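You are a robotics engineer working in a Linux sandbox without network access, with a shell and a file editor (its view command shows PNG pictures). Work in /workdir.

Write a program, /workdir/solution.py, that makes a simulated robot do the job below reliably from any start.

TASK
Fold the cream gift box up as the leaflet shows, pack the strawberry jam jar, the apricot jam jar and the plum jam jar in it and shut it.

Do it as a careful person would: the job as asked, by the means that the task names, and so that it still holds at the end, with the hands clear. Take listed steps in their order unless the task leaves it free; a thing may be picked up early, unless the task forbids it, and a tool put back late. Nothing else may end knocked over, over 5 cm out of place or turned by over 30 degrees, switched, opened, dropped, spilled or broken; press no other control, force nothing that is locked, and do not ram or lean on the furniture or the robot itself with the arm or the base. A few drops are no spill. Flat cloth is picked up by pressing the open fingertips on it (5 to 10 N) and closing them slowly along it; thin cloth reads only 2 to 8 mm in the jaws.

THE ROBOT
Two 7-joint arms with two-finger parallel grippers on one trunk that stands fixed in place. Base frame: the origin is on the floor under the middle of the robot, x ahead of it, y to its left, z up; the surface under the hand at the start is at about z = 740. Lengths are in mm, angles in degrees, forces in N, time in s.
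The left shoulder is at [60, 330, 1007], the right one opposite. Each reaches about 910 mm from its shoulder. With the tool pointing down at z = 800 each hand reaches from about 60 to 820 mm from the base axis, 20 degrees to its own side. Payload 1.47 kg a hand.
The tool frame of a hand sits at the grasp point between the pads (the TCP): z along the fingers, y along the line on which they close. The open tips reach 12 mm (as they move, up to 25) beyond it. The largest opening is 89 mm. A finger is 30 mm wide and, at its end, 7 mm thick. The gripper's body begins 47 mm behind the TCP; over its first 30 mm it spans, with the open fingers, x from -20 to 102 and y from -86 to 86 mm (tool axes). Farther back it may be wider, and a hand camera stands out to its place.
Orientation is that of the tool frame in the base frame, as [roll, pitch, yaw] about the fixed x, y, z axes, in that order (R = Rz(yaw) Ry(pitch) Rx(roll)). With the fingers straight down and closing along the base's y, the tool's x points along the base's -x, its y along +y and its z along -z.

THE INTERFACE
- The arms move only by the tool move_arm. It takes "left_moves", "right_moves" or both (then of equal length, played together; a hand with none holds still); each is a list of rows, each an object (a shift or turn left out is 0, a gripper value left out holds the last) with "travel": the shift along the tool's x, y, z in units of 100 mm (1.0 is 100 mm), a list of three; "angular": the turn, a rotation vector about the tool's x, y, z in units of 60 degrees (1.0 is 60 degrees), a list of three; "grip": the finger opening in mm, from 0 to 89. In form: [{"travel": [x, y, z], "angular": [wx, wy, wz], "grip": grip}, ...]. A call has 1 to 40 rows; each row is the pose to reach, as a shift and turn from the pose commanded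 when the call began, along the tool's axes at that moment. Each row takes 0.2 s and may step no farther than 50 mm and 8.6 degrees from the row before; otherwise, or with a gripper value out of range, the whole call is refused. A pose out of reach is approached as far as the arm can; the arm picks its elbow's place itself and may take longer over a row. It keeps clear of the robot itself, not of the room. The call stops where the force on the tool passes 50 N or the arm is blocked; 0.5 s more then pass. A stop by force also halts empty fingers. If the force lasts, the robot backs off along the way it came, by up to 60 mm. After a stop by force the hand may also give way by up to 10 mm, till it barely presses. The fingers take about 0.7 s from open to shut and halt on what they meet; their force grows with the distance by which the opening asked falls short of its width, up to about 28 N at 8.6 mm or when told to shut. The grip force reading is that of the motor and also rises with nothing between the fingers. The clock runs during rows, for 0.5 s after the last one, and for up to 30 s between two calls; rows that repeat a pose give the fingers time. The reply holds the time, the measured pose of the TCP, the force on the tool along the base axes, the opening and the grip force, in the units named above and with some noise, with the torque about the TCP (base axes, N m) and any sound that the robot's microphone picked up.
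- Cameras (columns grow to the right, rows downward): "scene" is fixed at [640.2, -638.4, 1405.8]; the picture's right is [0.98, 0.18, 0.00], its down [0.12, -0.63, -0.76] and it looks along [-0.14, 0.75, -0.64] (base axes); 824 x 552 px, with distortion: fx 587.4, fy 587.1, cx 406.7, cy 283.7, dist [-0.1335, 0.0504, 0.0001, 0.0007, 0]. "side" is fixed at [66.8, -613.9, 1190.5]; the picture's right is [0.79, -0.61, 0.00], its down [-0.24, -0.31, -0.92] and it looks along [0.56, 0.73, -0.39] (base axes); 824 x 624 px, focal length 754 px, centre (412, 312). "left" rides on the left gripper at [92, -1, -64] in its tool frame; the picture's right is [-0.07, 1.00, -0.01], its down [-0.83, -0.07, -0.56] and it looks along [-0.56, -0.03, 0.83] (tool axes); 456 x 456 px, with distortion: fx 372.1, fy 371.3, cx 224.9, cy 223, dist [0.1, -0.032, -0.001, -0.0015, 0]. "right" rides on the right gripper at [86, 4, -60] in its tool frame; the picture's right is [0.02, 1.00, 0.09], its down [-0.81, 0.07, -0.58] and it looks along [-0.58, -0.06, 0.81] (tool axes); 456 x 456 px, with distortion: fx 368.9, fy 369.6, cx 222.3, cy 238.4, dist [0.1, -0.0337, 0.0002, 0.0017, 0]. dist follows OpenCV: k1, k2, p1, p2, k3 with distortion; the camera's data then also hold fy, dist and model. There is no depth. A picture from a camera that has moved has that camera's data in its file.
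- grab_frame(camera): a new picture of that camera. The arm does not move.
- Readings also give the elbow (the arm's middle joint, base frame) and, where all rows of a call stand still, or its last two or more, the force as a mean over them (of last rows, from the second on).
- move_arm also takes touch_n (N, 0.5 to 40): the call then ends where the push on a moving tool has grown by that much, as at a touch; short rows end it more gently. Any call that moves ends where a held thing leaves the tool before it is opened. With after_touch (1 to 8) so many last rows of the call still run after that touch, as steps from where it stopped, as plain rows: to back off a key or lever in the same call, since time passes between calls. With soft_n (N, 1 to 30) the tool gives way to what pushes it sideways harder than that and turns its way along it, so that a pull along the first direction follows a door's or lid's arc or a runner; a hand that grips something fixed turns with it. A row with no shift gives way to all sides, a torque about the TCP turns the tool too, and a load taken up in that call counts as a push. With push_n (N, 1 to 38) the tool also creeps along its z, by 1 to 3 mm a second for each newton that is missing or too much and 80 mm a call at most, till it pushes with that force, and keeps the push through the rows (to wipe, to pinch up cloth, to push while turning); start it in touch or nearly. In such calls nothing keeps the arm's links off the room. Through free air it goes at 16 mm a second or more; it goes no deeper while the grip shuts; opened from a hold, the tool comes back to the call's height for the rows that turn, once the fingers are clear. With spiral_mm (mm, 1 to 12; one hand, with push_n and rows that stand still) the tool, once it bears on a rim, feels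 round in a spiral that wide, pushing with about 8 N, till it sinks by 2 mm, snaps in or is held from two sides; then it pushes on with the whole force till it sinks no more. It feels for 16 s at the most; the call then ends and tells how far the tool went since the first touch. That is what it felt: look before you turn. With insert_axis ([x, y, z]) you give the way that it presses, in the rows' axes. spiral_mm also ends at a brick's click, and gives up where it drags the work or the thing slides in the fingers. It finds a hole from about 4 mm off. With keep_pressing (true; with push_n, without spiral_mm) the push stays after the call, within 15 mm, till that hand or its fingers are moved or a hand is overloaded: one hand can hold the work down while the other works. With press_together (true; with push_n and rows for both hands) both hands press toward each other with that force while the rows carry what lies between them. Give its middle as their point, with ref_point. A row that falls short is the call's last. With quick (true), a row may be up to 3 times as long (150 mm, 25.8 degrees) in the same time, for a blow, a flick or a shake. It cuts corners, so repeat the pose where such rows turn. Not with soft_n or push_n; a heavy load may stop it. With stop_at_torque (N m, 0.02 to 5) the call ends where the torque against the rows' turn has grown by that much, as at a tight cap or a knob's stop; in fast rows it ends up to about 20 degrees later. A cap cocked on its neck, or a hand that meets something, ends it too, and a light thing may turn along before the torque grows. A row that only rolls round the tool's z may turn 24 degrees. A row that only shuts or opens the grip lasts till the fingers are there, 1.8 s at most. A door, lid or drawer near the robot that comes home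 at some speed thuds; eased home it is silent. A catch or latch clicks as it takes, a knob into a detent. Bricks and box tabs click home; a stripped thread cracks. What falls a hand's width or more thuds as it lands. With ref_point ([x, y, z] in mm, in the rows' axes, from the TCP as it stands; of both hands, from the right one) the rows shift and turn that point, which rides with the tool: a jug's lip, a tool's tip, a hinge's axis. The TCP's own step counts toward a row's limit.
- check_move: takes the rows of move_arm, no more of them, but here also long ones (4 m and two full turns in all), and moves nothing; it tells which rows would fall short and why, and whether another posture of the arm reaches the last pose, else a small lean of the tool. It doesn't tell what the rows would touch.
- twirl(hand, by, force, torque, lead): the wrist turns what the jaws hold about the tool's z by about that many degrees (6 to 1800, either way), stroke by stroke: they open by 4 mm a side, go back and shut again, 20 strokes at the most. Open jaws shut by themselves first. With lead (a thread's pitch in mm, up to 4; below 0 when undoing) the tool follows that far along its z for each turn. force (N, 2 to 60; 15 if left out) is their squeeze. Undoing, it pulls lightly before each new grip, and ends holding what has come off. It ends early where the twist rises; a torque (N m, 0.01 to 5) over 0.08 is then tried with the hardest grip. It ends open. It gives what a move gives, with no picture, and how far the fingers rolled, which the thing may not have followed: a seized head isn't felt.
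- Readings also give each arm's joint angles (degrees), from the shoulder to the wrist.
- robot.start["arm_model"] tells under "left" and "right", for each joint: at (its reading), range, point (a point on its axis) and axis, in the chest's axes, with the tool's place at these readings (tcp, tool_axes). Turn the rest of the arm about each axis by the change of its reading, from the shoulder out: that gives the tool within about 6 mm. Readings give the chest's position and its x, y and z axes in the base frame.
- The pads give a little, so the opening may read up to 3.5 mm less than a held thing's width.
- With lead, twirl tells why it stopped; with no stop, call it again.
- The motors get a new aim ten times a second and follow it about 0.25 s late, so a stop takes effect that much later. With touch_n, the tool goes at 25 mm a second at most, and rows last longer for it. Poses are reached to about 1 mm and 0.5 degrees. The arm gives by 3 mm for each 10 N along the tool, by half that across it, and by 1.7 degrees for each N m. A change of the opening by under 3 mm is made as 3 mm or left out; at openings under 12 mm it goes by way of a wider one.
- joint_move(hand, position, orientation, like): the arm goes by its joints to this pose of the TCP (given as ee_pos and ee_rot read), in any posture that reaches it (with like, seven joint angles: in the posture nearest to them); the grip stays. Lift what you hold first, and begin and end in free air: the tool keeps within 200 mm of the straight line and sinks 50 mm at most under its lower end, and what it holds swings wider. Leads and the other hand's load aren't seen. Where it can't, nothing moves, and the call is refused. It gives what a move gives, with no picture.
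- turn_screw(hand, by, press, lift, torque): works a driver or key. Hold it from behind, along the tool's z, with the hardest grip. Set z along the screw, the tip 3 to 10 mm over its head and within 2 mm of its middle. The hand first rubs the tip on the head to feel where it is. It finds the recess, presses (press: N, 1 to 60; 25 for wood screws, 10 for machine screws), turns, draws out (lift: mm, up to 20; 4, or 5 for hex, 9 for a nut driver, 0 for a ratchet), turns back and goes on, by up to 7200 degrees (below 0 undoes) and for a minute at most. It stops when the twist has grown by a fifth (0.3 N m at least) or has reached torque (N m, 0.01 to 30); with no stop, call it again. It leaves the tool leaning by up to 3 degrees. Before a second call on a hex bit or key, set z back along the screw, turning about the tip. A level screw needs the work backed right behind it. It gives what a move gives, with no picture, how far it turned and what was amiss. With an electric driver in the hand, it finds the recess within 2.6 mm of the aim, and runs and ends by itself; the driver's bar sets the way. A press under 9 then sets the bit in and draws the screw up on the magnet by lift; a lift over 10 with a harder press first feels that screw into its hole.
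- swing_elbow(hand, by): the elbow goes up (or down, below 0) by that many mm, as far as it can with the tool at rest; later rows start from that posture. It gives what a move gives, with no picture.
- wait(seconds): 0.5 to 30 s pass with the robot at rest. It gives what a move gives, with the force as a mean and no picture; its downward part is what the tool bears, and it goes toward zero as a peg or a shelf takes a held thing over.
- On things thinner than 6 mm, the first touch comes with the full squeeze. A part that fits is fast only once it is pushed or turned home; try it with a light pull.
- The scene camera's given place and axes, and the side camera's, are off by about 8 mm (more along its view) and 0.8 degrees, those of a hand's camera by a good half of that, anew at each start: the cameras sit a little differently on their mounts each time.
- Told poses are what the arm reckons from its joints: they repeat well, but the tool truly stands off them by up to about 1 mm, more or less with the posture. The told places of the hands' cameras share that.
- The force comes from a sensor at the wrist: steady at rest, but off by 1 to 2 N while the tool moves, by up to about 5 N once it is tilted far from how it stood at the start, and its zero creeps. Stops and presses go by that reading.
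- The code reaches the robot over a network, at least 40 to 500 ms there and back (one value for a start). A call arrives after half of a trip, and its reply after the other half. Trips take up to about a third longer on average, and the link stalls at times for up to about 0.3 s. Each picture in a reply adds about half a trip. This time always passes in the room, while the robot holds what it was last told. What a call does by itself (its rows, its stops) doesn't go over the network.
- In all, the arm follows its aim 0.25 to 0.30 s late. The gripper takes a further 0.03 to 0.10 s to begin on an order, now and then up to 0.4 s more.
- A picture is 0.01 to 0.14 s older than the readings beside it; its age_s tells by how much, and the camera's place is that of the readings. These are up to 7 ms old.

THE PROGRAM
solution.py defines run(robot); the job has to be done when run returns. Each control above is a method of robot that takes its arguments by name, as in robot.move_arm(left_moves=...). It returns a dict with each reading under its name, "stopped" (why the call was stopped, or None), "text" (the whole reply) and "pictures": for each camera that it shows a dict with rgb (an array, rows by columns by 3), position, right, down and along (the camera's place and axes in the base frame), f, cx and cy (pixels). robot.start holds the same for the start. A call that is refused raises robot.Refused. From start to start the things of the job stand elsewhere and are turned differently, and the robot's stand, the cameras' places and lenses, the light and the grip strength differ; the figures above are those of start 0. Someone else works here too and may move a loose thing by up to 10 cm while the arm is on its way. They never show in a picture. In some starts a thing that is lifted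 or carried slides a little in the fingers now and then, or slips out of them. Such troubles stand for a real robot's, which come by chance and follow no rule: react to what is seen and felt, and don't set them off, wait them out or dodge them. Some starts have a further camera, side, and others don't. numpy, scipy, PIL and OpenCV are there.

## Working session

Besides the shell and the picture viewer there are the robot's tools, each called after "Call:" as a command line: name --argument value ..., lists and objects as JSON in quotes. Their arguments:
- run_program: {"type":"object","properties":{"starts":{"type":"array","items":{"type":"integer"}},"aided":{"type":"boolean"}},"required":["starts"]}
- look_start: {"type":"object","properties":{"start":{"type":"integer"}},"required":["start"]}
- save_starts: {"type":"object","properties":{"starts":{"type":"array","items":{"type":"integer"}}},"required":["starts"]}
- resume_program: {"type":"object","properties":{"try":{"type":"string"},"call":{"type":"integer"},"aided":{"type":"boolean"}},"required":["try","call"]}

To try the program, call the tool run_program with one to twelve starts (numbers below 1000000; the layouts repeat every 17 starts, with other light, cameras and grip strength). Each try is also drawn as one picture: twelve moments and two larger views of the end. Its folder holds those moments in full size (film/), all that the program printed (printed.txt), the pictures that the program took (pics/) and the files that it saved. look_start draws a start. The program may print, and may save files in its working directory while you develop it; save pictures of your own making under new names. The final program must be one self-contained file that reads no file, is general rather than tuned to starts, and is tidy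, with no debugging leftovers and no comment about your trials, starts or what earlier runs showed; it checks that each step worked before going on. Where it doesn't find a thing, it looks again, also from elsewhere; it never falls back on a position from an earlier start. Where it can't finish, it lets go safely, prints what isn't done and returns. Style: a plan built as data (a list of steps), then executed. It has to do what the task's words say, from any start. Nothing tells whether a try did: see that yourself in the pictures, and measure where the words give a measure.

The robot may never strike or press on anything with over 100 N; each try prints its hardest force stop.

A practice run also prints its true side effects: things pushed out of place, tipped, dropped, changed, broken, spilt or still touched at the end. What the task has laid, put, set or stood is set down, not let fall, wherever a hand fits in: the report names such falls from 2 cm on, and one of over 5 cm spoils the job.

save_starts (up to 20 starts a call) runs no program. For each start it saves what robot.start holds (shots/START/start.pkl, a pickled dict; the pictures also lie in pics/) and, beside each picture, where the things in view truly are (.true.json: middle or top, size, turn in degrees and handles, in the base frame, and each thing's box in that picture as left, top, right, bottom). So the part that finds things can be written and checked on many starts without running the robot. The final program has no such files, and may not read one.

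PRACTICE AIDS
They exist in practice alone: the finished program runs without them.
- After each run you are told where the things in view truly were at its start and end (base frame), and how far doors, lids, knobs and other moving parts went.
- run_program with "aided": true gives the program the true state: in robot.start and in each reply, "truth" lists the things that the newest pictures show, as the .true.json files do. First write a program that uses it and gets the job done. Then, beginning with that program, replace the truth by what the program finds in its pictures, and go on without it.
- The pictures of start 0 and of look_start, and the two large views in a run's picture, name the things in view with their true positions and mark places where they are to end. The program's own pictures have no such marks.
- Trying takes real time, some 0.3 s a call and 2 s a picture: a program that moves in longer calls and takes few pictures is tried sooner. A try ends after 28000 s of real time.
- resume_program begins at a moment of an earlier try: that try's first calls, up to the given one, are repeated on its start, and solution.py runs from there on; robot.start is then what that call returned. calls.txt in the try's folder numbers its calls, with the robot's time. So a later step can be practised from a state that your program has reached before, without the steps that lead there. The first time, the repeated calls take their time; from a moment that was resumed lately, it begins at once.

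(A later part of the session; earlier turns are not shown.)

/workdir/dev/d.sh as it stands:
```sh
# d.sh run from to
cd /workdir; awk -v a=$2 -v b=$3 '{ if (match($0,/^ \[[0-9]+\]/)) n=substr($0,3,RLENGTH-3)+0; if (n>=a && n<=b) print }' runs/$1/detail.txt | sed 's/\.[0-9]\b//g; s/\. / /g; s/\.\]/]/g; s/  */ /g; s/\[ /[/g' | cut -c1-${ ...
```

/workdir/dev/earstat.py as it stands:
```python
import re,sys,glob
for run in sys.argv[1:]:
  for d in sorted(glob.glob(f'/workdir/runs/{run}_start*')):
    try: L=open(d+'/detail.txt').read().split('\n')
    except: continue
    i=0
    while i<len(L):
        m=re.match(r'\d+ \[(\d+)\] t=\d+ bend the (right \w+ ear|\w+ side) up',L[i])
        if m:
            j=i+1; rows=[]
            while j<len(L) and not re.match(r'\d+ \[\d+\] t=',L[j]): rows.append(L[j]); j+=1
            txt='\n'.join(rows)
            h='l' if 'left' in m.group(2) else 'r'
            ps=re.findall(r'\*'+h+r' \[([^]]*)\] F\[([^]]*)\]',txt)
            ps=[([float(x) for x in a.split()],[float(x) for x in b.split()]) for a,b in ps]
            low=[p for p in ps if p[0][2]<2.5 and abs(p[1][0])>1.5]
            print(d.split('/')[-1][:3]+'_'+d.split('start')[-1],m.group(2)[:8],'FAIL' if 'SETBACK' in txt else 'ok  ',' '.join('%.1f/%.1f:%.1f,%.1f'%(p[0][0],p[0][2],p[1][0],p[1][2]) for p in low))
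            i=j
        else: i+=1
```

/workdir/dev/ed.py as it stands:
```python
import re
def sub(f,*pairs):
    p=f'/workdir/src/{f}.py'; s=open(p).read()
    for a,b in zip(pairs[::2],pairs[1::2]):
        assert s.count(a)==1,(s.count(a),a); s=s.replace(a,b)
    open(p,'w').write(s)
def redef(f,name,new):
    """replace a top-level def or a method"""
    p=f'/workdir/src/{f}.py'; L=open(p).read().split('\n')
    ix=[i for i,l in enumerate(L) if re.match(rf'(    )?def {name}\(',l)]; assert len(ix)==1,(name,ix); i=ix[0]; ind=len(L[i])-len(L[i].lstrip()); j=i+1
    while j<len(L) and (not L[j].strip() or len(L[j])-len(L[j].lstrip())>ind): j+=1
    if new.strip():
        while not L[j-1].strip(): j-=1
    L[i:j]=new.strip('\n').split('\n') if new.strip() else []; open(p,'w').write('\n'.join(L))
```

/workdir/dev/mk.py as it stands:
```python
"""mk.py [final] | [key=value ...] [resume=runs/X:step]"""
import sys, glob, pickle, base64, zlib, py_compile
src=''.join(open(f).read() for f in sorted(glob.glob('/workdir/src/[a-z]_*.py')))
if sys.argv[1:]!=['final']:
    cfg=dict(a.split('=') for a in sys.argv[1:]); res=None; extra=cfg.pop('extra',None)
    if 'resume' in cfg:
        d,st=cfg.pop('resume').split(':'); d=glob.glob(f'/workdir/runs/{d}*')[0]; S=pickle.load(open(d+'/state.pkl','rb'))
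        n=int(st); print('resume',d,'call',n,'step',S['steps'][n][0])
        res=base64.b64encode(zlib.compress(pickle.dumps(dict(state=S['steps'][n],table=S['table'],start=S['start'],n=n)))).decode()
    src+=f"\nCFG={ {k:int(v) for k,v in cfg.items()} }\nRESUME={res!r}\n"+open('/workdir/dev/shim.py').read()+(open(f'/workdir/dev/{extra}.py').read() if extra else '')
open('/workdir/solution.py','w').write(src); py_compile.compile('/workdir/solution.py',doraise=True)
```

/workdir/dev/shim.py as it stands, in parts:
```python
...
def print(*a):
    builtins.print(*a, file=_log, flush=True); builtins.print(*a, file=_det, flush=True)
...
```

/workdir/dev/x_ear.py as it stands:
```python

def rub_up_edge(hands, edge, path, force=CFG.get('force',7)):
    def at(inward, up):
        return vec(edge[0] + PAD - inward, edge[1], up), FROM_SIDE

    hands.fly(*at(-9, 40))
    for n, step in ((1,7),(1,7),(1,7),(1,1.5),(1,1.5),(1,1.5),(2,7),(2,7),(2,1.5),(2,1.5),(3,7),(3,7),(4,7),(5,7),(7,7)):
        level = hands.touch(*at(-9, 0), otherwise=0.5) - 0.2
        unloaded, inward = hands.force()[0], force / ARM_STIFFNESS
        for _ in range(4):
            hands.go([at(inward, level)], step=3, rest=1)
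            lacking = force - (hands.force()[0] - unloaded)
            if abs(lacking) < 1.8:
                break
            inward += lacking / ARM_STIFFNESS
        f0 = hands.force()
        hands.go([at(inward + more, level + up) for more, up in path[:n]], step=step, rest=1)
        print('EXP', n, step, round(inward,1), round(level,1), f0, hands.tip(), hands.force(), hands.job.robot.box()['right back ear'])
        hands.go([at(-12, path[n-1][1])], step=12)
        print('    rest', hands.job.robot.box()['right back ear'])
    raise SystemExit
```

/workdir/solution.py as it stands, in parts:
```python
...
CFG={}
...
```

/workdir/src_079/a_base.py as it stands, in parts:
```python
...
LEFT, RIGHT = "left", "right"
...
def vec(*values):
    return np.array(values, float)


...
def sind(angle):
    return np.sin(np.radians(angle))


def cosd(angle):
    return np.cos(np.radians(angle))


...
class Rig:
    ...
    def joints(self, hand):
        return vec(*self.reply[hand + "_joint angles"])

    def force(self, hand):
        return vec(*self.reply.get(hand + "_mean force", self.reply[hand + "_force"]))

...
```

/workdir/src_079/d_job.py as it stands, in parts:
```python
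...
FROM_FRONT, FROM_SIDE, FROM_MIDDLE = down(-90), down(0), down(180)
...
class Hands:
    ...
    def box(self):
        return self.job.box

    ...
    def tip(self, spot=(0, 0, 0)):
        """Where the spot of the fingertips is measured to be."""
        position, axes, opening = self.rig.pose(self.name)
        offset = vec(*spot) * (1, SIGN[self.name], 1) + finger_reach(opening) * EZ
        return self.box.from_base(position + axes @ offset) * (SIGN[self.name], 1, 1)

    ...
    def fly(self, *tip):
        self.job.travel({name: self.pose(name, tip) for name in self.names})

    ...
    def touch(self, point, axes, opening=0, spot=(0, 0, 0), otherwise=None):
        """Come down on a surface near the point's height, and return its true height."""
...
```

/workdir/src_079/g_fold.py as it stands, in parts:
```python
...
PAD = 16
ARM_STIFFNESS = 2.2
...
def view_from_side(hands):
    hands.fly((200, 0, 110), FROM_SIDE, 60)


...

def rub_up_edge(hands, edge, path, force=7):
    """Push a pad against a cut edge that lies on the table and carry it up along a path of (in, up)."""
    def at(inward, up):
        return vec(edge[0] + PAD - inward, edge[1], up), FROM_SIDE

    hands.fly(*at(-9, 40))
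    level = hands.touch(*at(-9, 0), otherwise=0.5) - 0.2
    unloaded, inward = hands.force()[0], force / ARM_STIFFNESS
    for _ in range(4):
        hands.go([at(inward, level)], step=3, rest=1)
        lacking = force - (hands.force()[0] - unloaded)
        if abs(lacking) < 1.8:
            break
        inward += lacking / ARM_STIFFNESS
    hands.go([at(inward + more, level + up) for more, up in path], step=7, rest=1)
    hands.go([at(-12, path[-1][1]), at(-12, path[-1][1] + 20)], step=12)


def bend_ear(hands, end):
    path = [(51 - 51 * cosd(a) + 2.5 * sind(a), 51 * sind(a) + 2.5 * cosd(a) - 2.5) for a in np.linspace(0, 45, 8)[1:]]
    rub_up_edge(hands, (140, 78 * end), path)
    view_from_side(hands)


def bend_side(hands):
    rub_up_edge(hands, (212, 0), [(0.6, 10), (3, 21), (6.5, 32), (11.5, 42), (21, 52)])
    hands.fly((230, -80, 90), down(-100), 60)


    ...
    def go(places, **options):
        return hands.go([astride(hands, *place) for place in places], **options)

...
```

Call:
resume_program --try "runs/079_start31" --call 171 --aided true

```text
start 31: the program ran to its end; ended at 420 s after 96 calls; force stops 0; side effects: jam box is still touched; picture: runs/081_start31/film.png
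truly, at the start (base frame, mm): cream gift box middle [606.0, -123.0, 739.0], turned -99.0 degrees; strawberry jam jar middle [602.0, 316.0, 755.0], turned -27.0 degrees; cream gift box inside top [609.0, -124.0, 740.0], turned -99.0 degrees; apricot jam jar middle [742.0, 116.0, 755.0], turned 26.0 degrees; plum jam jar middle [545.0, 191.0, 755.0], turned 169.0 degrees; cream gift box right front ear middle [504.0, -223.0, 739.0], turned to -0.0 degrees (shut 90.0, open 0.0); cream gift box front wall middle [521.0, -109.0, 739.0], turned to 0.0 degrees (shut 90.0, open 0.0); cream gift box right outer wall middle [586.0, -244.0, 739.0], turned to 0.2 degrees (shut 90.0, open 0.0); cream gift box right wall top middle [580.0, -276.0, 739.0], turned to 0.0 degrees (shut 90.0, open 0.0); cream gift box right inner wall middle [575.0, -307.0, 739.0], turned to 0.0 degrees (shut 90.0, open 0.0); cream gift box left front ear middle [541.0, 4.0, 739.0], turned to 0.0 degrees (shut 90.0, open 0.0); mixer handle middle [483.0, -421.0, 754.0], turned -6.0 degrees; cream gift box left inner wall middle [636.0, 61.0, 739.0], turned to 0.0 degrees (shut 90.0, open 0.0); cream gift box left wall top middle [631.0, 30.0, 739.0], turned to 0.0 degrees (shut 90.0, open 0.0); cream gift box right back ear middle [670.0, -250.0, 739.0], turned to -0.0 degrees (shut 90.0, open 0.0); cream gift box left outer wall middle [625.0, -2.0, 739.0], turned to -0.0 degrees (shut 90.0, open 0.0)
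truly, at the end (base frame, mm): cream gift box middle [515.0, 4.0, 739.0], turned -98.0 degrees; strawberry jam jar middle [622.0, 345.0, 755.0], turned -24.0 degrees; cream gift box inside top [519.0, 3.0, 740.0], turned -98.0 degrees; apricot jam jar middle [747.0, 152.0, 755.0], turned 29.0 degrees; plum jam jar middle [495.0, 353.0, 755.0], turned -156.0 degrees; cream gift box right back ear middle [582.0, -119.0, 750.0], turned to 26.7 degrees (shut 90.0, open 0.0); cream gift box left outer wall middle [533.0, 125.0, 739.0], turned to 0.0 degrees (shut 90.0, open 0.0); cream gift box right inner wall middle [488.0, -181.0, 739.0], turned to 0.0 degrees (shut 90.0, open 0.0); cream gift box right wall top middle [493.0, -149.0, 739.0], turned to 0.8 degrees (shut 90.0, open 0.0); cream gift box front wall middle [431.0, 16.0, 739.0], turned to 0.0 degrees (shut 90.0, open 0.0); cream gift box back wall middle [600.0, -9.0, 739.0], turned to -0.0 degrees (shut 90.0, open 0.0); cream gift box right outer wall middle [498.0, -117.0, 739.0], turned to 0.0 degrees (shut 90.0, open 0.0); cream gift box left front ear middle [449.0, 130.0, 739.0], turned to 0.0 degrees (shut 90.0, open 0.0); cream gift box left back ear middle [615.0, 105.0, 739.0], turned to 0.0 degrees (shut 90.0, open 0.0); cream gift box left wall top middle [538.0, 157.0, 739.0], turned to 0.0 degrees (shut 90.0, open 0.0); cream gift box right lid wing middle [669.0, -123.0, 739.0], turned to 0.0 degrees (shut 90.0, open 0.0)
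truly, parts that move: cream gift box right front ear turns from 90 (shut) to 0 (open) degrees: -0 at the start, -0 to -0 on the way, 0 at the end; cream gift box front wall turns from 90 (shut) to 0 (open) degrees: 0 at the start, 0 to 0 on the way, 0 at the end; cream gift box right outer wall turns from 90 (shut) to 0 (open) degrees: 0.2 at the start, 0 to 0.2 on the way, 0 at the end; cream gift box right wall top turns from 90 (shut) to 0 (open) degrees: 0 at the start, 0 to 0.9 on the way, 0.8 at the end; cream gift box right inner wall turns from 90 (shut) to 0 (open) degrees: 0 at the start, 0 to 0 on the way, 0 at the end; cream gift box left front ear turns from 90 (shut) to 0 (open) degrees: 0 at the start, 0 to 0 on the way, 0 at the end; cream gift box left inner wall turns from 90 (shut) to 0 (open) degrees: 0 at the start, 0 to 0 on the way, 0 at the end; cream gift box left wall top turns from 90 (shut) to 0 (open) degrees: 0 at the start, 0 to 0 on the way, 0 at the end
```

```bash
cd /workdir && d=$(ls -d runs/081*); cat $d/log.txt | cut -c1-190 | paste - - 
```

```text
5 [171] t=264 bend the right back ear up	EXP 1 7 4.1 0.3 [ 6.1 -0.6  1.6] [155.9  78.8   4.5] [5.4 0.3 0.1] 4.6
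    rest 0.6	EXP 1 7 4.3 0.5 [ 6.1 -1.5  3.5] [155.5  78.8   4.1] [ 5.7  0.1 -0.2] 4.9
    rest 0.5	EXP 1 7 4.3 0.3 [ 5.6 -1.1  3.3] [155.3  78.2   4.4] [ 5.6  0.3 -0.4] 4.8
    rest 0.5	EXP 1 1.5 5.0 0.3 [ 6.1 -2.4  4.1] [155.2  78.    4. ] [ 4.7 -0.9 -0.3] 4.3
    rest 0.6	EXP 1 1.5 4.9 0.3 [ 5.7 -2.2  3.6] [155.2  78.9   4.9] [4.8 1.3 0. ] 5.9
    rest 0.4	EXP 1 1.5 4.1 0.2 [ 5.8 -0.8  1.3] [155.   78.7   5.1] [ 4.7  0.2 -0.3] 5.7
    rest 0.5	EXP 2 7 4.5 0.3 [ 5.9 -2.   4. ] [154.1  79.4  10.5] [ 5.3  1.1 -0.1] 11.5
    rest 0.1	EXP 2 7 4.6 0.2 [ 5.3 -2.   1.9] [154.1  78.8  10.3] [ 5.3 -0.2  0.1] 10.9
    rest 0.0	EXP 2 1.5 5.1 0.1 [ 5.8 -1.4  3.6] [154.1  78.6   9.6] [ 5.9 -0.2  0.1] 10.2
    rest -0.0	EXP 2 1.5 4.7 0.5 [ 5.8 -1.8  3.5] [153.8  78.1   9.7] [ 5.9 -0.1  0.3] 10.4
    rest 0.0	EXP 3 7 5.7 0.4 [ 6.8 -1.1  2.3] [152.2  78.7  16. ] [7.4 0.1 1.2] 17.3
    rest 2.0	EXP 3 7 5.8 0.3 [ 6.4 -1.5  3.8] [152.1  78.3  15.4] [7.1 0.1 1. ] 18.4
    rest 3.3	EXP 4 7 6.0 0.1 [ 6.6 -1.3  3.7] [149.   79.1  21.8] [6.5 0.3 1.8] 26.8
    rest 8.4	EXP 5 7 5.2 0.2 [5.1 2.1 1.2] [142.   77.5  26.7] [ 2.3 -0.2  0.4] 41.1
    rest 16.7	EXP 7 7 8.4 0.2 [ 6.  -0.2  2.2] [130.5  78.   35.2] [0.7 0.1 0.1] 57.8
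    rest 26.7	HALT
```

```bash
cd /workdir && sed -i 's/for n, step in (.*):$/for n, step in ((7,7),(4,7),(7,7),(7,3)):/' dev/x_ear.py && python3 dev/mk.py resume=079_start31:171 extra=x_ear
```

```text
resume /workdir/runs/079_start31 call 171 step 5
```

Call:
resume_program --try "runs/079_start31" --call 171 --aided true

```text
start 31: the program ran to its end; ended at 313 s after 27 calls; force stops 0; side effects: jam box is still touched; picture: runs/082_start31/film.png
truly, at the start (base frame, mm): cream gift box middle [606.0, -123.0, 739.0], turned -99.0 degrees; strawberry jam jar middle [602.0, 316.0, 755.0], turned -27.0 degrees; cream gift box inside top [609.0, -124.0, 740.0], turned -99.0 degrees; apricot jam jar middle [742.0, 116.0, 755.0], turned 26.0 degrees; plum jam jar middle [545.0, 191.0, 755.0], turned 169.0 degrees; cream gift box right front ear middle [504.0, -223.0, 739.0], turned to -0.0 degrees (shut 90.0, open 0.0); cream gift box front wall middle [521.0, -109.0, 739.0], turned to 0.0 degrees (shut 90.0, open 0.0); cream gift box right outer wall middle [586.0, -244.0, 739.0], turned to 0.2 degrees (shut 90.0, open 0.0); cream gift box right wall top middle [580.0, -276.0, 739.0], turned to 0.0 degrees (shut 90.0, open 0.0); cream gift box right inner wall middle [575.0, -307.0, 739.0], turned to 0.0 degrees (shut 90.0, open 0.0); cream gift box left front ear middle [541.0, 4.0, 739.0], turned to 0.0 degrees (shut 90.0, open 0.0); mixer handle middle [483.0, -421.0, 754.0], turned -6.0 degrees; cream gift box left inner wall middle [636.0, 61.0, 739.0], turned to 0.0 degrees (shut 90.0, open 0.0); cream gift box left wall top middle [631.0, 30.0, 739.0], turned to 0.0 degrees (shut 90.0, open 0.0); cream gift box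 right back ear middle [670.0, -250.0, 739.0], turned to -0.0 degrees (shut 90.0, open 0.0); cream gift box left outer wall middle [625.0, -2.0, 739.0], turned to -0.0 degrees (shut 90.0, open 0.0)
truly, at the end (base frame, mm): cream gift box middle [514.0, 4.0, 739.0], turned -98.0 degrees; strawberry jam jar middle [622.0, 345.0, 755.0], turned -24.0 degrees; cream gift box inside top [518.0, 3.0, 740.0], turned -98.0 degrees; apricot jam jar middle [747.0, 152.0, 755.0], turned 29.0 degrees; plum jam jar middle [495.0, 353.0, 755.0], turned -156.0 degrees; cream gift box right back ear middle [581.0, -120.0, 750.0], turned to 26.2 degrees (shut 90.0, open 0.0); cream gift box left outer wall middle [532.0, 125.0, 739.0], turned to 0.0 degrees (shut 90.0, open 0.0); cream gift box right inner wall middle [487.0, -181.0, 739.0], turned to 0.0 degrees (shut 90.0, open 0.0); cream gift box right wall top middle [492.0, -149.0, 739.0], turned to 0.8 degrees (shut 90.0, open 0.0); cream gift box front wall middle [430.0, 16.0, 739.0], turned to 0.0 degrees (shut 90.0, open 0.0); cream gift box back wall middle [599.0, -9.0, 739.0], turned to -0.0 degrees (shut 90.0, open 0.0); cream gift box right outer wall middle [496.0, -117.0, 739.0], turned to 0.0 degrees (shut 90.0, open 0.0); cream gift box left front ear middle [448.0, 130.0, 739.0], turned to 0.0 degrees (shut 90.0, open 0.0); cream gift box left back ear middle [614.0, 105.0, 739.0], turned to 0.0 degrees (shut 90.0, open 0.0); cream gift box left wall top middle [537.0, 157.0, 739.0], turned to 0.0 degrees (shut 90.0, open 0.0); cream gift box right lid wing middle [668.0, -123.0, 739.0], turned to 0.0 degrees (shut 90.0, open 0.0)
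truly, parts that move: cream gift box right front ear turns from 90 (shut) to 0 (open) degrees: -0 at the start, -0 to -0 on the way, 0 at the end; cream gift box front wall turns from 90 (shut) to 0 (open) degrees: 0 at the start, 0 to 0 on the way, 0 at the end; cream gift box right outer wall turns from 90 (shut) to 0 (open) degrees: 0.2 at the start, 0 to 0.2 on the way, 0 at the end; cream gift box right wall top turns from 90 (shut) to 0 (open) degrees: 0 at the start, 0 to 0.9 on the way, 0.8 at the end; cream gift box right inner wall turns from 90 (shut) to 0 (open) degrees: 0 at the start, 0 to 0 on the way, 0 at the end; cream gift box left front ear turns from 90 (shut) to 0 (open) degrees: 0 at the start, 0 to 0 on the way, 0 at the end; cream gift box left inner wall turns from 90 (shut) to 0 (open) degrees: 0 at the start, 0 to 0 on the way, 0 at the end; cream gift box left wall top turns from 90 (shut) to 0 (open) degrees: 0 at the start, 0 to 0 on the way, 0 at the end
```

```bash
cd /workdir && d=$(ls -d runs/082*); cat $d/log.txt | cut -c1-190 | paste - - 
```

```text
5 [171] t=264 bend the right back ear up	EXP 7 7 4.2 0.2 [5.  0.4 1.3] [135.1  78.6  35.2] [-0.4  0.4 -0.2] 0.0
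    rest 0.0	EXP 4 7 4.1 -0.1 [ 5.7 -1.   3.4] [145.3  77.9  22. ] [-0.6  0.4 -0.1] 0.2
    rest 0.2	EXP 7 7 5.3 0.3 [ 5.4 -0.7  1.5] [139.2  79.8  37.8] [ 8.2 -1.6  6.9] 44.5
    rest 18.4	EXP 7 3 8.1 0.3 [ 5.1 -0.6  1.2] [131.7  78.2  35.5] [ 0.3  0.1 -0.5] 57.1
    rest 26.2	HALT
```

```bash
cd /workdir && sed -i 's/for n, step in (.*):$/for n, step in ((2,14),(2,3),(2,14),(2,3),(2,14),(2,3),(2,14),(2,7),(2,7),(7,3)):/; s/for more, up in path\[:n\]\]/for more, up in path[(step > 10):n]]/' dev/x_ear.py && python3 dev/mk.py resume=079_start31:171 extra=x_ear
```

```text
resume /workdir/runs/079_start31 call 171 step 5
```

Call:
resume_program --try "runs/079_start31" --call 171 --aided true

```text
start 31: the program ran to its end; ended at 367 s after 64 calls; force stops 0; side effects: jam box is still touched; picture: runs/083_start31/film.png
truly, at the start (base frame, mm): cream gift box middle [606.0, -123.0, 739.0], turned -99.0 degrees; strawberry jam jar middle [602.0, 316.0, 755.0], turned -27.0 degrees; cream gift box inside top [609.0, -124.0, 740.0], turned -99.0 degrees; apricot jam jar middle [742.0, 116.0, 755.0], turned 26.0 degrees; plum jam jar middle [545.0, 191.0, 755.0], turned 169.0 degrees; cream gift box right front ear middle [504.0, -223.0, 739.0], turned to -0.0 degrees (shut 90.0, open 0.0); cream gift box front wall middle [521.0, -109.0, 739.0], turned to 0.0 degrees (shut 90.0, open 0.0); cream gift box right outer wall middle [586.0, -244.0, 739.0], turned to 0.2 degrees (shut 90.0, open 0.0); cream gift box right wall top middle [580.0, -276.0, 739.0], turned to 0.0 degrees (shut 90.0, open 0.0); cream gift box right inner wall middle [575.0, -307.0, 739.0], turned to 0.0 degrees (shut 90.0, open 0.0); cream gift box left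 front ear middle [541.0, 4.0, 739.0], turned to 0.0 degrees (shut 90.0, open 0.0); mixer handle middle [483.0, -421.0, 754.0], turned -6.0 degrees; cream gift box left inner wall middle [636.0, 61.0, 739.0], turned to 0.0 degrees (shut 90.0, open 0.0); cream gift box left wall top middle [631.0, 30.0, 739.0], turned to 0.0 degrees (shut 90.0, open 0.0); cream gift box right back ear middle [670.0, -250.0, 739.0], turned to -0.0 degrees (shut 90.0, open 0.0); cream gift box left outer wall middle [625.0, -2.0, 739.0], turned to -0.0 degrees (shut 90.0, open 0.0)
truly, at the end (base frame, mm): cream gift box middle [515.0, 4.0, 739.0], turned -98.0 degrees; strawberry jam jar middle [622.0, 345.0, 755.0], turned -24.0 degrees; cream gift box inside top [519.0, 4.0, 740.0], turned -98.0 degrees; apricot jam jar middle [747.0, 152.0, 755.0], turned 29.0 degrees; plum jam jar middle [495.0, 353.0, 755.0], turned -156.0 degrees; cream gift box right back ear middle [583.0, -120.0, 747.0], turned to 19.0 degrees (shut 90.0, open 0.0); cream gift box left outer wall middle [533.0, 125.0, 739.0], turned to 0.0 degrees (shut 90.0, open 0.0); cream gift box right inner wall middle [489.0, -181.0, 739.0], turned to 0.0 degrees (shut 90.0, open 0.0); cream gift box right wall top middle [494.0, -149.0, 739.0], turned to 0.8 degrees (shut 90.0, open 0.0); cream gift box front wall middle [431.0, 16.0, 739.0], turned to 0.0 degrees (shut 90.0, open 0.0); cream gift box back wall middle [600.0, -8.0, 739.0], turned to -0.0 degrees (shut 90.0, open 0.0); cream gift box right outer wall middle [498.0, -117.0, 739.0], turned to 0.0 degrees (shut 90.0, open 0.0); cream gift box left front ear middle [448.0, 130.0, 739.0], turned to 0.0 degrees (shut 90.0, open 0.0); cream gift box left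 back ear middle [615.0, 106.0, 739.0], turned to 0.0 degrees (shut 90.0, open 0.0); cream gift box left wall top middle [537.0, 158.0, 739.0], turned to 0.0 degrees (shut 90.0, open 0.0); cream gift box right lid wing middle [669.0, -122.0, 739.0], turned to 0.0 degrees (shut 90.0, open 0.0)
truly, parts that move: cream gift box right front ear turns from 90 (shut) to 0 (open) degrees: -0 at the start, -0 to -0 on the way, 0 at the end; cream gift box front wall turns from 90 (shut) to 0 (open) degrees: 0 at the start, 0 to 0 on the way, 0 at the end; cream gift box right outer wall turns from 90 (shut) to 0 (open) degrees: 0.2 at the start, 0 to 0.2 on the way, 0 at the end; cream gift box right wall top turns from 90 (shut) to 0 (open) degrees: 0 at the start, 0 to 0.9 on the way, 0.8 at the end; cream gift box right inner wall turns from 90 (shut) to 0 (open) degrees: 0 at the start, 0 to 0 on the way, 0 at the end; cream gift box left front ear turns from 90 (shut) to 0 (open) degrees: 0 at the start, 0 to 0 on the way, 0 at the end; cream gift box left inner wall turns from 90 (shut) to 0 (open) degrees: 0 at the start, 0 to 0 on the way, 0 at the end; cream gift box left wall top turns from 90 (shut) to 0 (open) degrees: 0 at the start, 0 to 0 on the way, 0 at the end
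```

```bash
cd /workdir && d=$(ls -d runs/083*); cat $d/log.txt | cut -c1-190 | paste - - 
```

```text
5 [171] t=264 bend the right back ear up	EXP 2 14 3.2 0.3 [ 5.5 -1.9  3.6] [155.3  78.7   9.7] [ 4.2  0.1 -0.3] 10.1
    rest -0.0	EXP 2 3 5.0 0.4 [ 6.7 -1.7  3.9] [154.7  79.5  10.1] [6.4 0.6 0.1] 10.7
    rest 0.0	EXP 2 14 3.2 0.1 [ 4.9 -0.7  3. ] [154.6  78.4  10.2] [ 4.7  0.3 -0.3] 10.9
    rest -0.0	EXP 2 3 4.3 0.3 [ 5.2 -2.9  4.3] [154.6  78.1   9.7] [ 5.4 -0.   0.1] 10.4
    rest -0.0	EXP 2 14 5.0 -0.0 [ 6.3 -1.6  3.4] [154.   78.6  10. ] [5.8 0.3 0.1] 10.1
    rest -0.0	EXP 2 3 6.3 0.1 [ 6.4 -1.4  1.9] [153.3  79.   10.2] [6.9 0.5 0.2] 11.0
    rest 0.0	EXP 2 14 5.7 0.1 [ 5.9 -1.4  3.6] [153.1  78.3   9.8] [ 6.4 -0.6  0.3] 10.0
    rest 0.0	EXP 2 7 5.2 0.1 [ 5.1 -1.4  1.2] [153.   78.3  10.7] [ 5.   0.4 -0.1] 11.4
    rest 0.0	EXP 2 7 6.7 0.2 [ 5.6 -1.8  3.8] [152.7  79.1  10.2] [ 6.5  0.1 -0.1] 10.4
    rest 0.0	EXP 7 3 5.2 0.2 [5.1 0.3 3.3] [138.2  79.2  37.8] [ 8.7 -2.1  7.2] 45.5
    rest 19.0	HALT
```

```bash
cd /workdir && python3 - <<'EOF'
import sys; sys.path.insert(0,'/workdir/dev')
from ed import *
redef('g_fold','bend_ear','''def bend_ear(hands, end):
    """Carry the ear's edge up round its hinge, pushing harder where the crease begins to give."""
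    path = [(51 - 51 * cosd(angle) + 2.5 * sind(angle) + np.interp(angle, (0, 12, 26, 45), (0, 2, 2, 0)),
             51 * sind(angle) + 2.5 * cosd(angle) - 2.5) for angle in np.linspace(0, 45, 8)[1:]]
    rub_up_edge(hands, (140, 78 * end), path)
    view_from_side(hands)
''')
EOF
python3 dev/mk.py resume=079_start31:171 stop=8 halt=1
```

```text
resume /workdir/runs/079_start31 call 171 step 5
```

Call:
resume_program --try "runs/079_start31" --call 171 --aided true

```text
start 31: the program ran to its end; ended at 293 s after 23 calls; force stops 0; side effects: jam box is still touched; picture: runs/084_start31/film.png
truly, at the start (base frame, mm): cream gift box middle [606.0, -123.0, 739.0], turned -99.0 degrees; strawberry jam jar middle [602.0, 316.0, 755.0], turned -27.0 degrees; cream gift box inside top [609.0, -124.0, 740.0], turned -99.0 degrees; apricot jam jar middle [742.0, 116.0, 755.0], turned 26.0 degrees; plum jam jar middle [545.0, 191.0, 755.0], turned 169.0 degrees; cream gift box right front ear middle [504.0, -223.0, 739.0], turned to -0.0 degrees (shut 90.0, open 0.0); cream gift box front wall middle [521.0, -109.0, 739.0], turned to 0.0 degrees (shut 90.0, open 0.0); cream gift box right outer wall middle [586.0, -244.0, 739.0], turned to 0.2 degrees (shut 90.0, open 0.0); cream gift box right wall top middle [580.0, -276.0, 739.0], turned to 0.0 degrees (shut 90.0, open 0.0); cream gift box right inner wall middle [575.0, -307.0, 739.0], turned to 0.0 degrees (shut 90.0, open 0.0); cream gift box left front ear middle [541.0, 4.0, 739.0], turned to 0.0 degrees (shut 90.0, open 0.0); mixer handle middle [483.0, -421.0, 754.0], turned -6.0 degrees; cream gift box left inner wall middle [636.0, 61.0, 739.0], turned to 0.0 degrees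 (shut 90.0, open 0.0); cream gift box left wall top middle [631.0, 30.0, 739.0], turned to 0.0 degrees (shut 90.0, open 0.0); cream gift box right back ear middle [670.0, -250.0, 739.0], turned to -0.0 degrees (shut 90.0, open 0.0); cream gift box left outer wall middle [625.0, -2.0, 739.0], turned to -0.0 degrees (shut 90.0, open 0.0)
truly, at the end (base frame, mm): cream gift box middle [513.0, 3.0, 739.0], turned -99.0 degrees; strawberry jam jar middle [622.0, 345.0, 755.0], turned -24.0 degrees; cream gift box inside top [517.0, 3.0, 740.0], turned -99.0 degrees; apricot jam jar middle [747.0, 152.0, 755.0], turned 29.0 degrees; plum jam jar middle [495.0, 353.0, 755.0], turned -156.0 degrees; cream gift box left outer wall middle [532.0, 124.0, 739.0], turned to 0.0 degrees (shut 90.0, open 0.0); cream gift box front wall middle [429.0, 17.0, 739.0], turned to 0.0 degrees (shut 90.0, open 0.0); cream gift box back wall middle [598.0, -10.0, 739.0], turned to 0.0 degrees (shut 90.0, open 0.0); cream gift box left front ear middle [448.0, 130.0, 739.0], turned to 0.0 degrees (shut 90.0, open 0.0); cream gift box left back ear middle [614.0, 104.0, 739.0], turned to 0.0 degrees (shut 90.0, open 0.0); cream gift box left wall top middle [537.0, 156.0, 739.0], turned to 0.0 degrees (shut 90.0, open 0.0); cream gift box left inner wall middle [542.0, 188.0, 739.0], turned to -0.0 degrees (shut 90.0, open 0.0); cream gift box right outer wall middle [494.0, -118.0, 739.0], turned to 0.0 degrees (shut 90.0, open 0.0); cream gift box lid middle [681.0, -23.0, 739.0], turned to -0.0 degrees (shut 90.0, open 0.0); cream gift box right front ear middle [412.0, -97.0, 739.0], turned to 0.0 degrees (shut 90.0, open 0.0); cream gift box right back ear middle [579.0, -123.0,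 739.0], turned to 0.0 degrees (shut 90.0, open 0.0)
truly, parts that move: cream gift box right front ear turns from 90 (shut) to 0 (open) degrees: -0 at the start, -0 to -0 on the way, 0 at the end; cream gift box front wall turns from 90 (shut) to 0 (open) degrees: 0 at the start, 0 to 0 on the way, 0 at the end; cream gift box right outer wall turns from 90 (shut) to 0 (open) degrees: 0.2 at the start, 0 to 0.2 on the way, 0 at the end; cream gift box right wall top turns from 90 (shut) to 0 (open) degrees: 0 at the start, 0 to 0.9 on the way, 0.9 at the end; cream gift box right inner wall turns from 90 (shut) to 0 (open) degrees: 0 at the start, 0 to 0 on the way, 0 at the end; cream gift box left front ear turns from 90 (shut) to 0 (open) degrees: 0 at the start, 0 to 0 on the way, 0 at the end; cream gift box left inner wall turns from 90 (shut) to 0 (open) degrees: 0 at the start, 0 to 0 on the way, -0 at the end; cream gift box left wall top turns from 90 (shut) to 0 (open) degrees: 0 at the start, 0 to 0 on the way, 0 at the end
```

Call:
resume_program --try "runs/079_start31" --call 171 --aided true

```text
start 31: the program ran to its end; ended at 292 s after 23 calls; force stops 0; side effects: jam box is still touched; picture: runs/085_start31/film.png
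truly, at the start (base frame, mm): cream gift box middle [606.0, -123.0, 739.0], turned -99.0 degrees; strawberry jam jar middle [602.0, 316.0, 755.0], turned -27.0 degrees; cream gift box inside top [609.0, -124.0, 740.0], turned -99.0 degrees; apricot jam jar middle [742.0, 116.0, 755.0], turned 26.0 degrees; plum jam jar middle [545.0, 191.0, 755.0], turned 169.0 degrees; cream gift box right front ear middle [504.0, -223.0, 739.0], turned to -0.0 degrees (shut 90.0, open 0.0); cream gift box front wall middle [521.0, -109.0, 739.0], turned to 0.0 degrees (shut 90.0, open 0.0); cream gift box right outer wall middle [586.0, -244.0, 739.0], turned to 0.2 degrees (shut 90.0, open 0.0); cream gift box right wall top middle [580.0, -276.0, 739.0], turned to 0.0 degrees (shut 90.0, open 0.0); cream gift box right inner wall middle [575.0, -307.0, 739.0], turned to 0.0 degrees (shut 90.0, open 0.0); cream gift box left front ear middle [541.0, 4.0, 739.0], turned to 0.0 degrees (shut 90.0, open 0.0); mixer handle middle [483.0, -421.0, 754.0], turned -6.0 degrees; cream gift box left inner wall middle [636.0, 61.0, 739.0], turned to 0.0 degrees (shut 90.0, open 0.0); cream gift box left wall top middle [631.0, 30.0, 739.0], turned to 0.0 degrees (shut 90.0, open 0.0); cream gift box right back ear middle [670.0, -250.0, 739.0], turned to -0.0 degrees (shut 90.0, open 0.0); cream gift box left outer wall middle [625.0, -2.0, 739.0], turned to -0.0 degrees (shut 90.0, open 0.0)
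truly, at the end (base frame, mm): cream gift box middle [513.0, 3.0, 739.0], turned -99.0 degrees; strawberry jam jar middle [622.0, 345.0, 755.0], turned -24.0 degrees; cream gift box inside top [517.0, 3.0, 740.0], turned -99.0 degrees; apricot jam jar middle [747.0, 152.0, 755.0], turned 29.0 degrees; plum jam jar middle [495.0, 353.0, 755.0], turned -156.0 degrees; cream gift box left outer wall middle [532.0, 124.0, 739.0], turned to 0.0 degrees (shut 90.0, open 0.0); cream gift box front wall middle [429.0, 17.0, 739.0], turned to 0.0 degrees (shut 90.0, open 0.0); cream gift box back wall middle [598.0, -10.0, 739.0], turned to -0.0 degrees (shut 90.0, open 0.0); cream gift box left front ear middle [448.0, 130.0, 739.0], turned to 0.0 degrees (shut 90.0, open 0.0); cream gift box left back ear middle [614.0, 104.0, 739.0], turned to 0.0 degrees (shut 90.0, open 0.0); cream gift box left wall top middle [537.0, 156.0, 739.0], turned to 0.0 degrees (shut 90.0, open 0.0); cream gift box left inner wall middle [542.0, 188.0, 739.0], turned to -0.0 degrees (shut 90.0, open 0.0); cream gift box right outer wall middle [494.0, -118.0, 739.0], turned to 0.0 degrees (shut 90.0, open 0.0); cream gift box lid middle [681.0, -23.0, 739.0], turned to -0.0 degrees (shut 90.0, open 0.0); cream gift box right front ear middle [412.0, -97.0, 739.0], turned to 0.0 degrees (shut 90.0, open 0.0); cream gift box right back ear middle [579.0, -123.0, 739.0], turned to 0.0 degrees (shut 90.0, open 0.0)
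truly, parts that move: cream gift box right front ear turns from 90 (shut) to 0 (open) degrees: -0 at the start, -0 to -0 on the way, 0 at the end; cream gift box front wall turns from 90 (shut) to 0 (open) degrees: 0 at the start, 0 to 0 on the way, 0 at the end; cream gift box right outer wall turns from 90 (shut) to 0 (open) degrees: 0.2 at the start, 0 to 0.2 on the way, 0 at the end; cream gift box right wall top turns from 90 (shut) to 0 (open) degrees: 0 at the start, 0 to 0.9 on the way, 0.9 at the end; cream gift box right inner wall turns from 90 (shut) to 0 (open) degrees: 0 at the start, 0 to 0 on the way, 0 at the end; cream gift box left front ear turns from 90 (shut) to 0 (open) degrees: 0 at the start, 0 to 0 on the way, 0 at the end; cream gift box left inner wall turns from 90 (shut) to 0 (open) degrees: 0 at the start, 0 to 0 on the way, -0 at the end; cream gift box left wall top turns from 90 (shut) to 0 (open) degrees: 0 at the start, 0 to 0 on the way, 0 at the end
```

```bash
cd /workdir && for d in runs/084* runs/085*; do cat $d/log.txt | cut -c1-190; sh dev/d.sh $(basename $d) 175 179;  done
```

```text
5 [171] t=264 bend the right back ear up
 loc 916 0.95 err[-0.4 -0.6 -1.5 -0.4] rbe=-0
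 loc 1092 0.96 err[-0.5 -0.9 -1.5 -0.4] rbe=0(0)
   SETBACK the right back ear stands at 0 degrees
HALT
 [175] 272 | l [35 0 9] F[-0 -4 26] g76 |*r [156 78 0] F[5 -1 3] g0 @513,3,737/-99/0
 [176] 274 | l [36 0 9] F[-0 -4 26 ] g76 |*r [136 78 35] F[-0 0 -0] g0 @513,4,737/-98/0
 [177] 276 | l [36 0 9] F[-0 -4 25] g76 |*r [168 78 55 ] F[-0 0 0 ] g0 @513,4,737/-98/0
 [178] 279 | l [35 0 9] F[0 -4 25] g75 |*r [199 0 109] F[-0 0 0] g60 @513,3,737/-98/0
 [179] 280 | l [35 0 9 ] F[0 -4 25 ] g75 | r [199 0 109] F[-0 0 0] g60 @513,3,737/-98/0
 loc 916 0.95 err[-0 -0 -1 -0] rbe=-0
5 [171] t=264 bend the right back ear up
 loc 918 0.95 err[-0.5 -0.8 -1.5 0. ] rbe=0
 loc 1094 0.96 err[-0.5 -1.1 -1.5 0. ] rbe=0(0)
   SETBACK the right back ear stands at 0 degrees
HALT
 [175] 272 | l [35 0 9] F[-0 -4 26 ] g76 |*r [156 78 0] F[5 -1 3] g0 @513,3,737/-99/0
 [176] 274 | l [35 0 9] F[-0 -4 26] g76 |*r [135 78 35] F[-0 0 -0] g0 @513,3,737/-98/0
 [177] 276 | l [35 0 9] F[-0 -4 25] g76 |*r [168 78 54] F[-0 0 0] g0 @513,3,737/-99/0
 [178] 278 | l [35 0 9 ] F[0 -4 25] g75 |*r [199 -0 109] F[-0 0 -0] g60 @513,3,737/-99/0
 [179] 280 | l [35 0 9 ] F[0 -4 25] g75 | r [199 0 109] F[-0 0 -0] g60 @513,3,737/-99/0
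 loc 918 0.95 err[-0 -0 -1 0 ] rbe=0
```

```bash
cd /workdir && cp src_079/g_fold.py src/g_fold.py && cat > dev/x_ear.py <<'EOF'

def rub_up_edge(hands, edge, path, force=CFG.get('force',7)):
    def at(inward, up):
        return vec(edge[0] + PAD - inward, edge[1], up), FROM_SIDE
    def ear(): return hands.job.robot.box()['right back ear']
    hands.fly(*at(-9, 40))
    p = [(0, 0)] + path
    for seq in ([1, 2, 2, 2, 2, 2, 2], [1, 2, 3, 2], [1, 2, 3, 4, 3, 2], [1, 2, 3], [1, 2, 3, 4]):
        level = hands.touch(*at(-9, 0), otherwise=0.5) - 0.2
        unloaded, inward = hands.force()[0], force / ARM_STIFFNESS
        for _ in range(4):
            hands.go([at(inward, level)], step=3, rest=1)
            lacking = force - (hands.force()[0] - unloaded)
            if abs(lacking) < 1.8:
                break
            inward += lacking / ARM_STIFFNESS
        f0 = hands.force(); j0 = hands.rig.joints(RIGHT)
        hands.go([at(inward + p[i][0], level + p[i][1]) for i in seq], step=7, rest=0)
        print('EXP', seq, round(inward,1), round(level,1), f0, hands.tip(), hands.force(), ear(), hands.rig.joints(RIGHT) - j0)
        hands.go([at(-12, p[seq[-1]][1])], step=12)
        print('    rest', ear())
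    raise SystemExit
EOF
python3 dev/mk.py resume=079_start31:171 extra=x_ear
```

```text
resume /workdir/runs/079_start31 call 171 step 5
```

Call:
resume_program --try "runs/079_start31" --call 171 --aided true

```text
start 31: the program ran to its end; ended at 313 s after 29 calls; force stops 0; side effects: jam box is still touched; picture: runs/086_start31/film.png
truly, at the start (base frame, mm): cream gift box middle [606.0, -123.0, 739.0], turned -99.0 degrees; strawberry jam jar middle [602.0, 316.0, 755.0], turned -27.0 degrees; cream gift box inside top [609.0, -124.0, 740.0], turned -99.0 degrees; apricot jam jar middle [742.0, 116.0, 755.0], turned 26.0 degrees; plum jam jar middle [545.0, 191.0, 755.0], turned 169.0 degrees; cream gift box right front ear middle [504.0, -223.0, 739.0], turned to -0.0 degrees (shut 90.0, open 0.0); cream gift box front wall middle [521.0, -109.0, 739.0], turned to 0.0 degrees (shut 90.0, open 0.0); cream gift box right outer wall middle [586.0, -244.0, 739.0], turned to 0.2 degrees (shut 90.0, open 0.0); cream gift box right wall top middle [580.0, -276.0, 739.0], turned to 0.0 degrees (shut 90.0, open 0.0); cream gift box right inner wall middle [575.0, -307.0, 739.0], turned to 0.0 degrees (shut 90.0, open 0.0); cream gift box left front ear middle [541.0, 4.0, 739.0], turned to 0.0 degrees (shut 90.0, open 0.0); mixer handle middle [483.0, -421.0, 754.0], turned -6.0 degrees; cream gift box left inner wall middle [636.0, 61.0, 739.0], turned to 0.0 degrees (shut 90.0, open 0.0); cream gift box left wall top middle [631.0, 30.0, 739.0], turned to 0.0 degrees (shut 90.0, open 0.0); cream gift box right back ear middle [670.0, -250.0, 739.0], turned to -0.0 degrees (shut 90.0, open 0.0); cream gift box left outer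 wall middle [625.0, -2.0, 739.0], turned to -0.0 degrees (shut 90.0, open 0.0)
truly, at the end (base frame, mm): cream gift box middle [514.0, 4.0, 739.0], turned -99.0 degrees; strawberry jam jar middle [622.0, 345.0, 755.0], turned -24.0 degrees; cream gift box inside top [518.0, 3.0, 740.0], turned -99.0 degrees; apricot jam jar middle [747.0, 152.0, 755.0], turned 29.0 degrees; plum jam jar middle [495.0, 353.0, 755.0], turned -156.0 degrees; cream gift box right back ear middle [580.0, -122.0, 744.0], turned to 11.5 degrees (shut 90.0, open 0.0); cream gift box left outer wall middle [532.0, 125.0, 739.0], turned to 0.0 degrees (shut 90.0, open 0.0); cream gift box right inner wall middle [485.0, -181.0, 739.0], turned to 0.0 degrees (shut 90.0, open 0.0); cream gift box right wall top middle [490.0, -149.0, 739.0], turned to 0.9 degrees (shut 90.0, open 0.0); cream gift box front wall middle [430.0, 17.0, 739.0], turned to 0.0 degrees (shut 90.0, open 0.0); cream gift box back wall middle [598.0, -9.0, 739.0], turned to -0.0 degrees (shut 90.0, open 0.0); cream gift box right outer wall middle [495.0, -117.0, 739.0], turned to 0.0 degrees (shut 90.0, open 0.0); cream gift box left front ear middle [448.0, 130.0, 739.0], turned to 0.0 degrees (shut 90.0, open 0.0); cream gift box left back ear middle [614.0, 104.0, 739.0], turned to 0.0 degrees (shut 90.0, open 0.0); cream gift box left wall top middle [537.0, 157.0, 739.0], turned to 0.0 degrees (shut 90.0, open 0.0); cream gift box right lid wing middle [666.0, -124.0, 739.0], turned to 0.0 degrees (shut 90.0, open 0.0)
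truly, parts that move: cream gift box right front ear turns from 90 (shut) to 0 (open) degrees: -0 at the start, -0 to -0 on the way, 0 at the end; cream gift box front wall turns from 90 (shut) to 0 (open) degrees: 0 at the start, 0 to 0 on the way, 0 at the end; cream gift box right outer wall turns from 90 (shut) to 0 (open) degrees: 0.2 at the start, 0 to 0.2 on the way, 0 at the end; cream gift box right wall top turns from 90 (shut) to 0 (open) degrees: 0 at the start, 0 to 0.9 on the way, 0.9 at the end; cream gift box right inner wall turns from 90 (shut) to 0 (open) degrees: 0 at the start, 0 to 0 on the way, 0 at the end; cream gift box left front ear turns from 90 (shut) to 0 (open) degrees: 0 at the start, 0 to 0 on the way, 0 at the end; cream gift box left inner wall turns from 90 (shut) to 0 (open) degrees: 0 at the start, 0 to 0 on the way, 0 at the end; cream gift box left wall top turns from 90 (shut) to 0 (open) degrees: 0 at the start, 0 to 0 on the way, 0 at the end
```

```bash
cd /workdir && d=$(ls -d runs/086*); cat $d/log.txt | cut -c1-190 | paste - - 
```

```text
5 [171] t=264 bend the right back ear up	EXP [1, 2, 2, 2, 2, 2, 2] 3.2 0.3 [ 5.  -1.2  1.5] [155.8  78.6   9.6] [ 4.6  0.1 -0.1] 10.1 [ 0.5 -1.1 -0.4 -0.1 -0.5  1.2  0.6]
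    rest 0.0	EXP [1, 2, 3, 2] 3.2 0.2 [ 4.8 -0.5  2.7] [155.1  79.2  10.8] [ 3.9  0.9 -0.1] 10.6 [ 0.4 -1.1 -0.5 -0.3 -0.5  1.5  0.6]
    rest 0.5	EXP [1, 2, 3, 4, 3, 2] 3.2 0.2 [ 5.4 -1.3  3.4] [154.1  80.4  11. ] [5.  1.7 0.7] 11.3 [ 0.5 -1.2 -0.5 -0.3 -0.5  1.3  0.7]
    rest 6.1	EXP [1, 2, 3] 5.1 0.3 [ 5.7 -1.2  3.3] [151.4  78.4  15.4] [ 5.7 -0.5  0.9] 23.2 [ 0.4 -1.6 -0.3 -0.7 -0.4  2.2  0.9]
    rest 6.7	EXP [1, 2, 3, 4] 5.6 0.3 [ 5.3 -0.3  1.7] [147.7  78.5  22.3] [ 5.1 -0.1  1.6] 32.0 [ 1.  -2.1 -0.6 -1.  -0.9  3.   1.4]
    rest 11.5	HALT
```

```bash
cd /workdir && python3 dev/earstat.py 062 063 069 079 | awk '{print $2,$3,$4}' | sort | uniq -c; python3 - <<'EOF'
import sys; sys.path.insert(0,'/workdir/dev')
from ed import *
sub('g_fold','def rub_up_edge(hands, edge, path, force=7):','def rub_up_edge(hands, edge, strokes, force=7):',
'carry it up along a path of (in, up)."""','carry it up, in strokes of points (in, up)."""',
'''    hands.go([at(inward + more, level + up) for more, up in path], step=7, rest=1)
    hands.go([at(-12, path[-1][1]), at(-12, path[-1][1] + 20)], step=12)
''','''    for stroke in strokes:
        hands.go([at(inward + more, level + up) for more, up in stroke], step=7, rest=1)
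    top = strokes[-1][-1][1]
    hands.go([at(-12, top), at(-12, top + 20)], step=12)
''',
'rub_up_edge(hands, (212, 0), [(0.6, 10), (3, 21), (6.5, 32), (11.5, 42), (21, 52)])','rub_up_edge(hands, (212, 0), [[(0.6, 10), (3, 21), (6.5, 32), (11.5, 42), (21, 52)]])')
redef('g_fold','bend_ear','''def bend_ear(hands, end):
    def on_arc(angle):
        return 51 - 51 * cosd(angle) + 2.5 * sind(angle), 51 * sind(angle) + 2.5 * cosd(angle) - 2.5

    rub_up_edge(hands, (140, 78 * end), [[on_arc(angle)] for angle in np.linspace(0, 45, 8)[1:]])
    view_from_side(hands)
''')
EOF
python3 dev/mk.py resume=079_start31:171 stop=8 halt=1
```

```text
     27 left sid ok
      9 right ba FAIL
     28 right ba ok
      1 right fr FAIL
     28 right fr ok
     27 right si ok
resume /workdir/runs/079_start31 call 171 step 5
```

Call:
resume_program --try "runs/079_start31" --call 171 --aided true

```text
start 31: the program ran to its end; ended at 300 s after 30 calls; force stops 0; side effects: jam box is still touched; picture: runs/087_start31/film.png
truly, at the start (base frame, mm): cream gift box middle [606.0, -123.0, 739.0], turned -99.0 degrees; strawberry jam jar middle [602.0, 316.0, 755.0], turned -27.0 degrees; cream gift box inside top [609.0, -124.0, 740.0], turned -99.0 degrees; apricot jam jar middle [742.0, 116.0, 755.0], turned 26.0 degrees; plum jam jar middle [545.0, 191.0, 755.0], turned 169.0 degrees; cream gift box right front ear middle [504.0, -223.0, 739.0], turned to -0.0 degrees (shut 90.0, open 0.0); cream gift box front wall middle [521.0, -109.0, 739.0], turned to 0.0 degrees (shut 90.0, open 0.0); cream gift box right outer wall middle [586.0, -244.0, 739.0], turned to 0.2 degrees (shut 90.0, open 0.0); cream gift box right wall top middle [580.0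, -276.0, 739.0], turned to 0.0 degrees (shut 90.0, open 0.0); cream gift box right inner wall middle [575.0, -307.0, 739.0], turned to 0.0 degrees (shut 90.0, open 0.0); cream gift box left front ear middle [541.0, 4.0, 739.0], turned to 0.0 degrees (shut 90.0, open 0.0); mixer handle middle [483.0, -421.0, 754.0], turned -6.0 degrees; cream gift box left inner wall middle [636.0, 61.0, 739.0], turned to 0.0 degrees (shut 90.0, open 0.0); cream gift box left wall top middle [631.0, 30.0, 739.0], turned to 0.0 degrees (shut 90.0, open 0.0); cream gift box right back ear middle [670.0, -250.0, 739.0], turned to -0.0 degrees (shut 90.0, open 0.0); cream gift box left outer wall middle [625.0, -2.0, 739.0], turned to -0.0 degrees (shut 90.0, open 0.0)
truly, at the end (base frame, mm): cream gift box middle [513.0, 3.0, 739.0], turned -99.0 degrees; strawberry jam jar middle [622.0, 345.0, 755.0], turned -24.0 degrees; cream gift box inside top [517.0, 3.0, 740.0], turned -99.0 degrees; apricot jam jar middle [747.0, 152.0, 755.0], turned 29.0 degrees; plum jam jar middle [495.0, 353.0, 755.0], turned -156.0 degrees; cream gift box left outer wall middle [532.0, 124.0, 739.0], turned to 0.0 degrees (shut 90.0, open 0.0); cream gift box front wall middle [429.0, 17.0, 739.0], turned to 0.0 degrees (shut 90.0, open 0.0); cream gift box back wall middle [598.0, -10.0, 739.0], turned to 0.0 degrees (shut 90.0, open 0.0); cream gift box left front ear middle [448.0, 130.0, 739.0], turned to 0.0 degrees (shut 90.0, open 0.0); cream gift box left back ear middle [614.0, 104.0, 739.0], turned to 0.0 degrees (shut 90.0, open 0.0); cream gift box left wall top middle [537.0, 156.0, 739.0], turned to 0.0 degrees (shut 90.0, open 0.0); cream gift box left inner wall middle [542.0, 188.0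, 739.0], turned to -0.0 degrees (shut 90.0, open 0.0); cream gift box right outer wall middle [494.0, -118.0, 739.0], turned to 0.0 degrees (shut 90.0, open 0.0); cream gift box lid middle [681.0, -23.0, 739.0], turned to -0.0 degrees (shut 90.0, open 0.0); cream gift box right front ear middle [412.0, -97.0, 739.0], turned to 0.0 degrees (shut 90.0, open 0.0); cream gift box right back ear middle [579.0, -123.0, 739.0], turned to 0.0 degrees (shut 90.0, open 0.0)
truly, parts that move: cream gift box right front ear turns from 90 (shut) to 0 (open) degrees: -0 at the start, -0 to -0 on the way, 0 at the end; cream gift box front wall turns from 90 (shut) to 0 (open) degrees: 0 at the start, 0 to 0 on the way, 0 at the end; cream gift box right outer wall turns from 90 (shut) to 0 (open) degrees: 0.2 at the start, 0 to 0.2 on the way, 0 at the end; cream gift box right wall top turns from 90 (shut) to 0 (open) degrees: 0 at the start, 0 to 0.9 on the way, 0.9 at the end; cream gift box right inner wall turns from 90 (shut) to 0 (open) degrees: 0 at the start, 0 to 0 on the way, 0 at the end; cream gift box left front ear turns from 90 (shut) to 0 (open) degrees: 0 at the start, 0 to 0 on the way, 0 at the end; cream gift box left inner wall turns from 90 (shut) to 0 (open) degrees: 0 at the start, 0 to 0 on the way, -0 at the end; cream gift box left wall top turns from 90 (shut) to 0 (open) degrees: 0 at the start, 0 to 0 on the way, 0 at the end
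```

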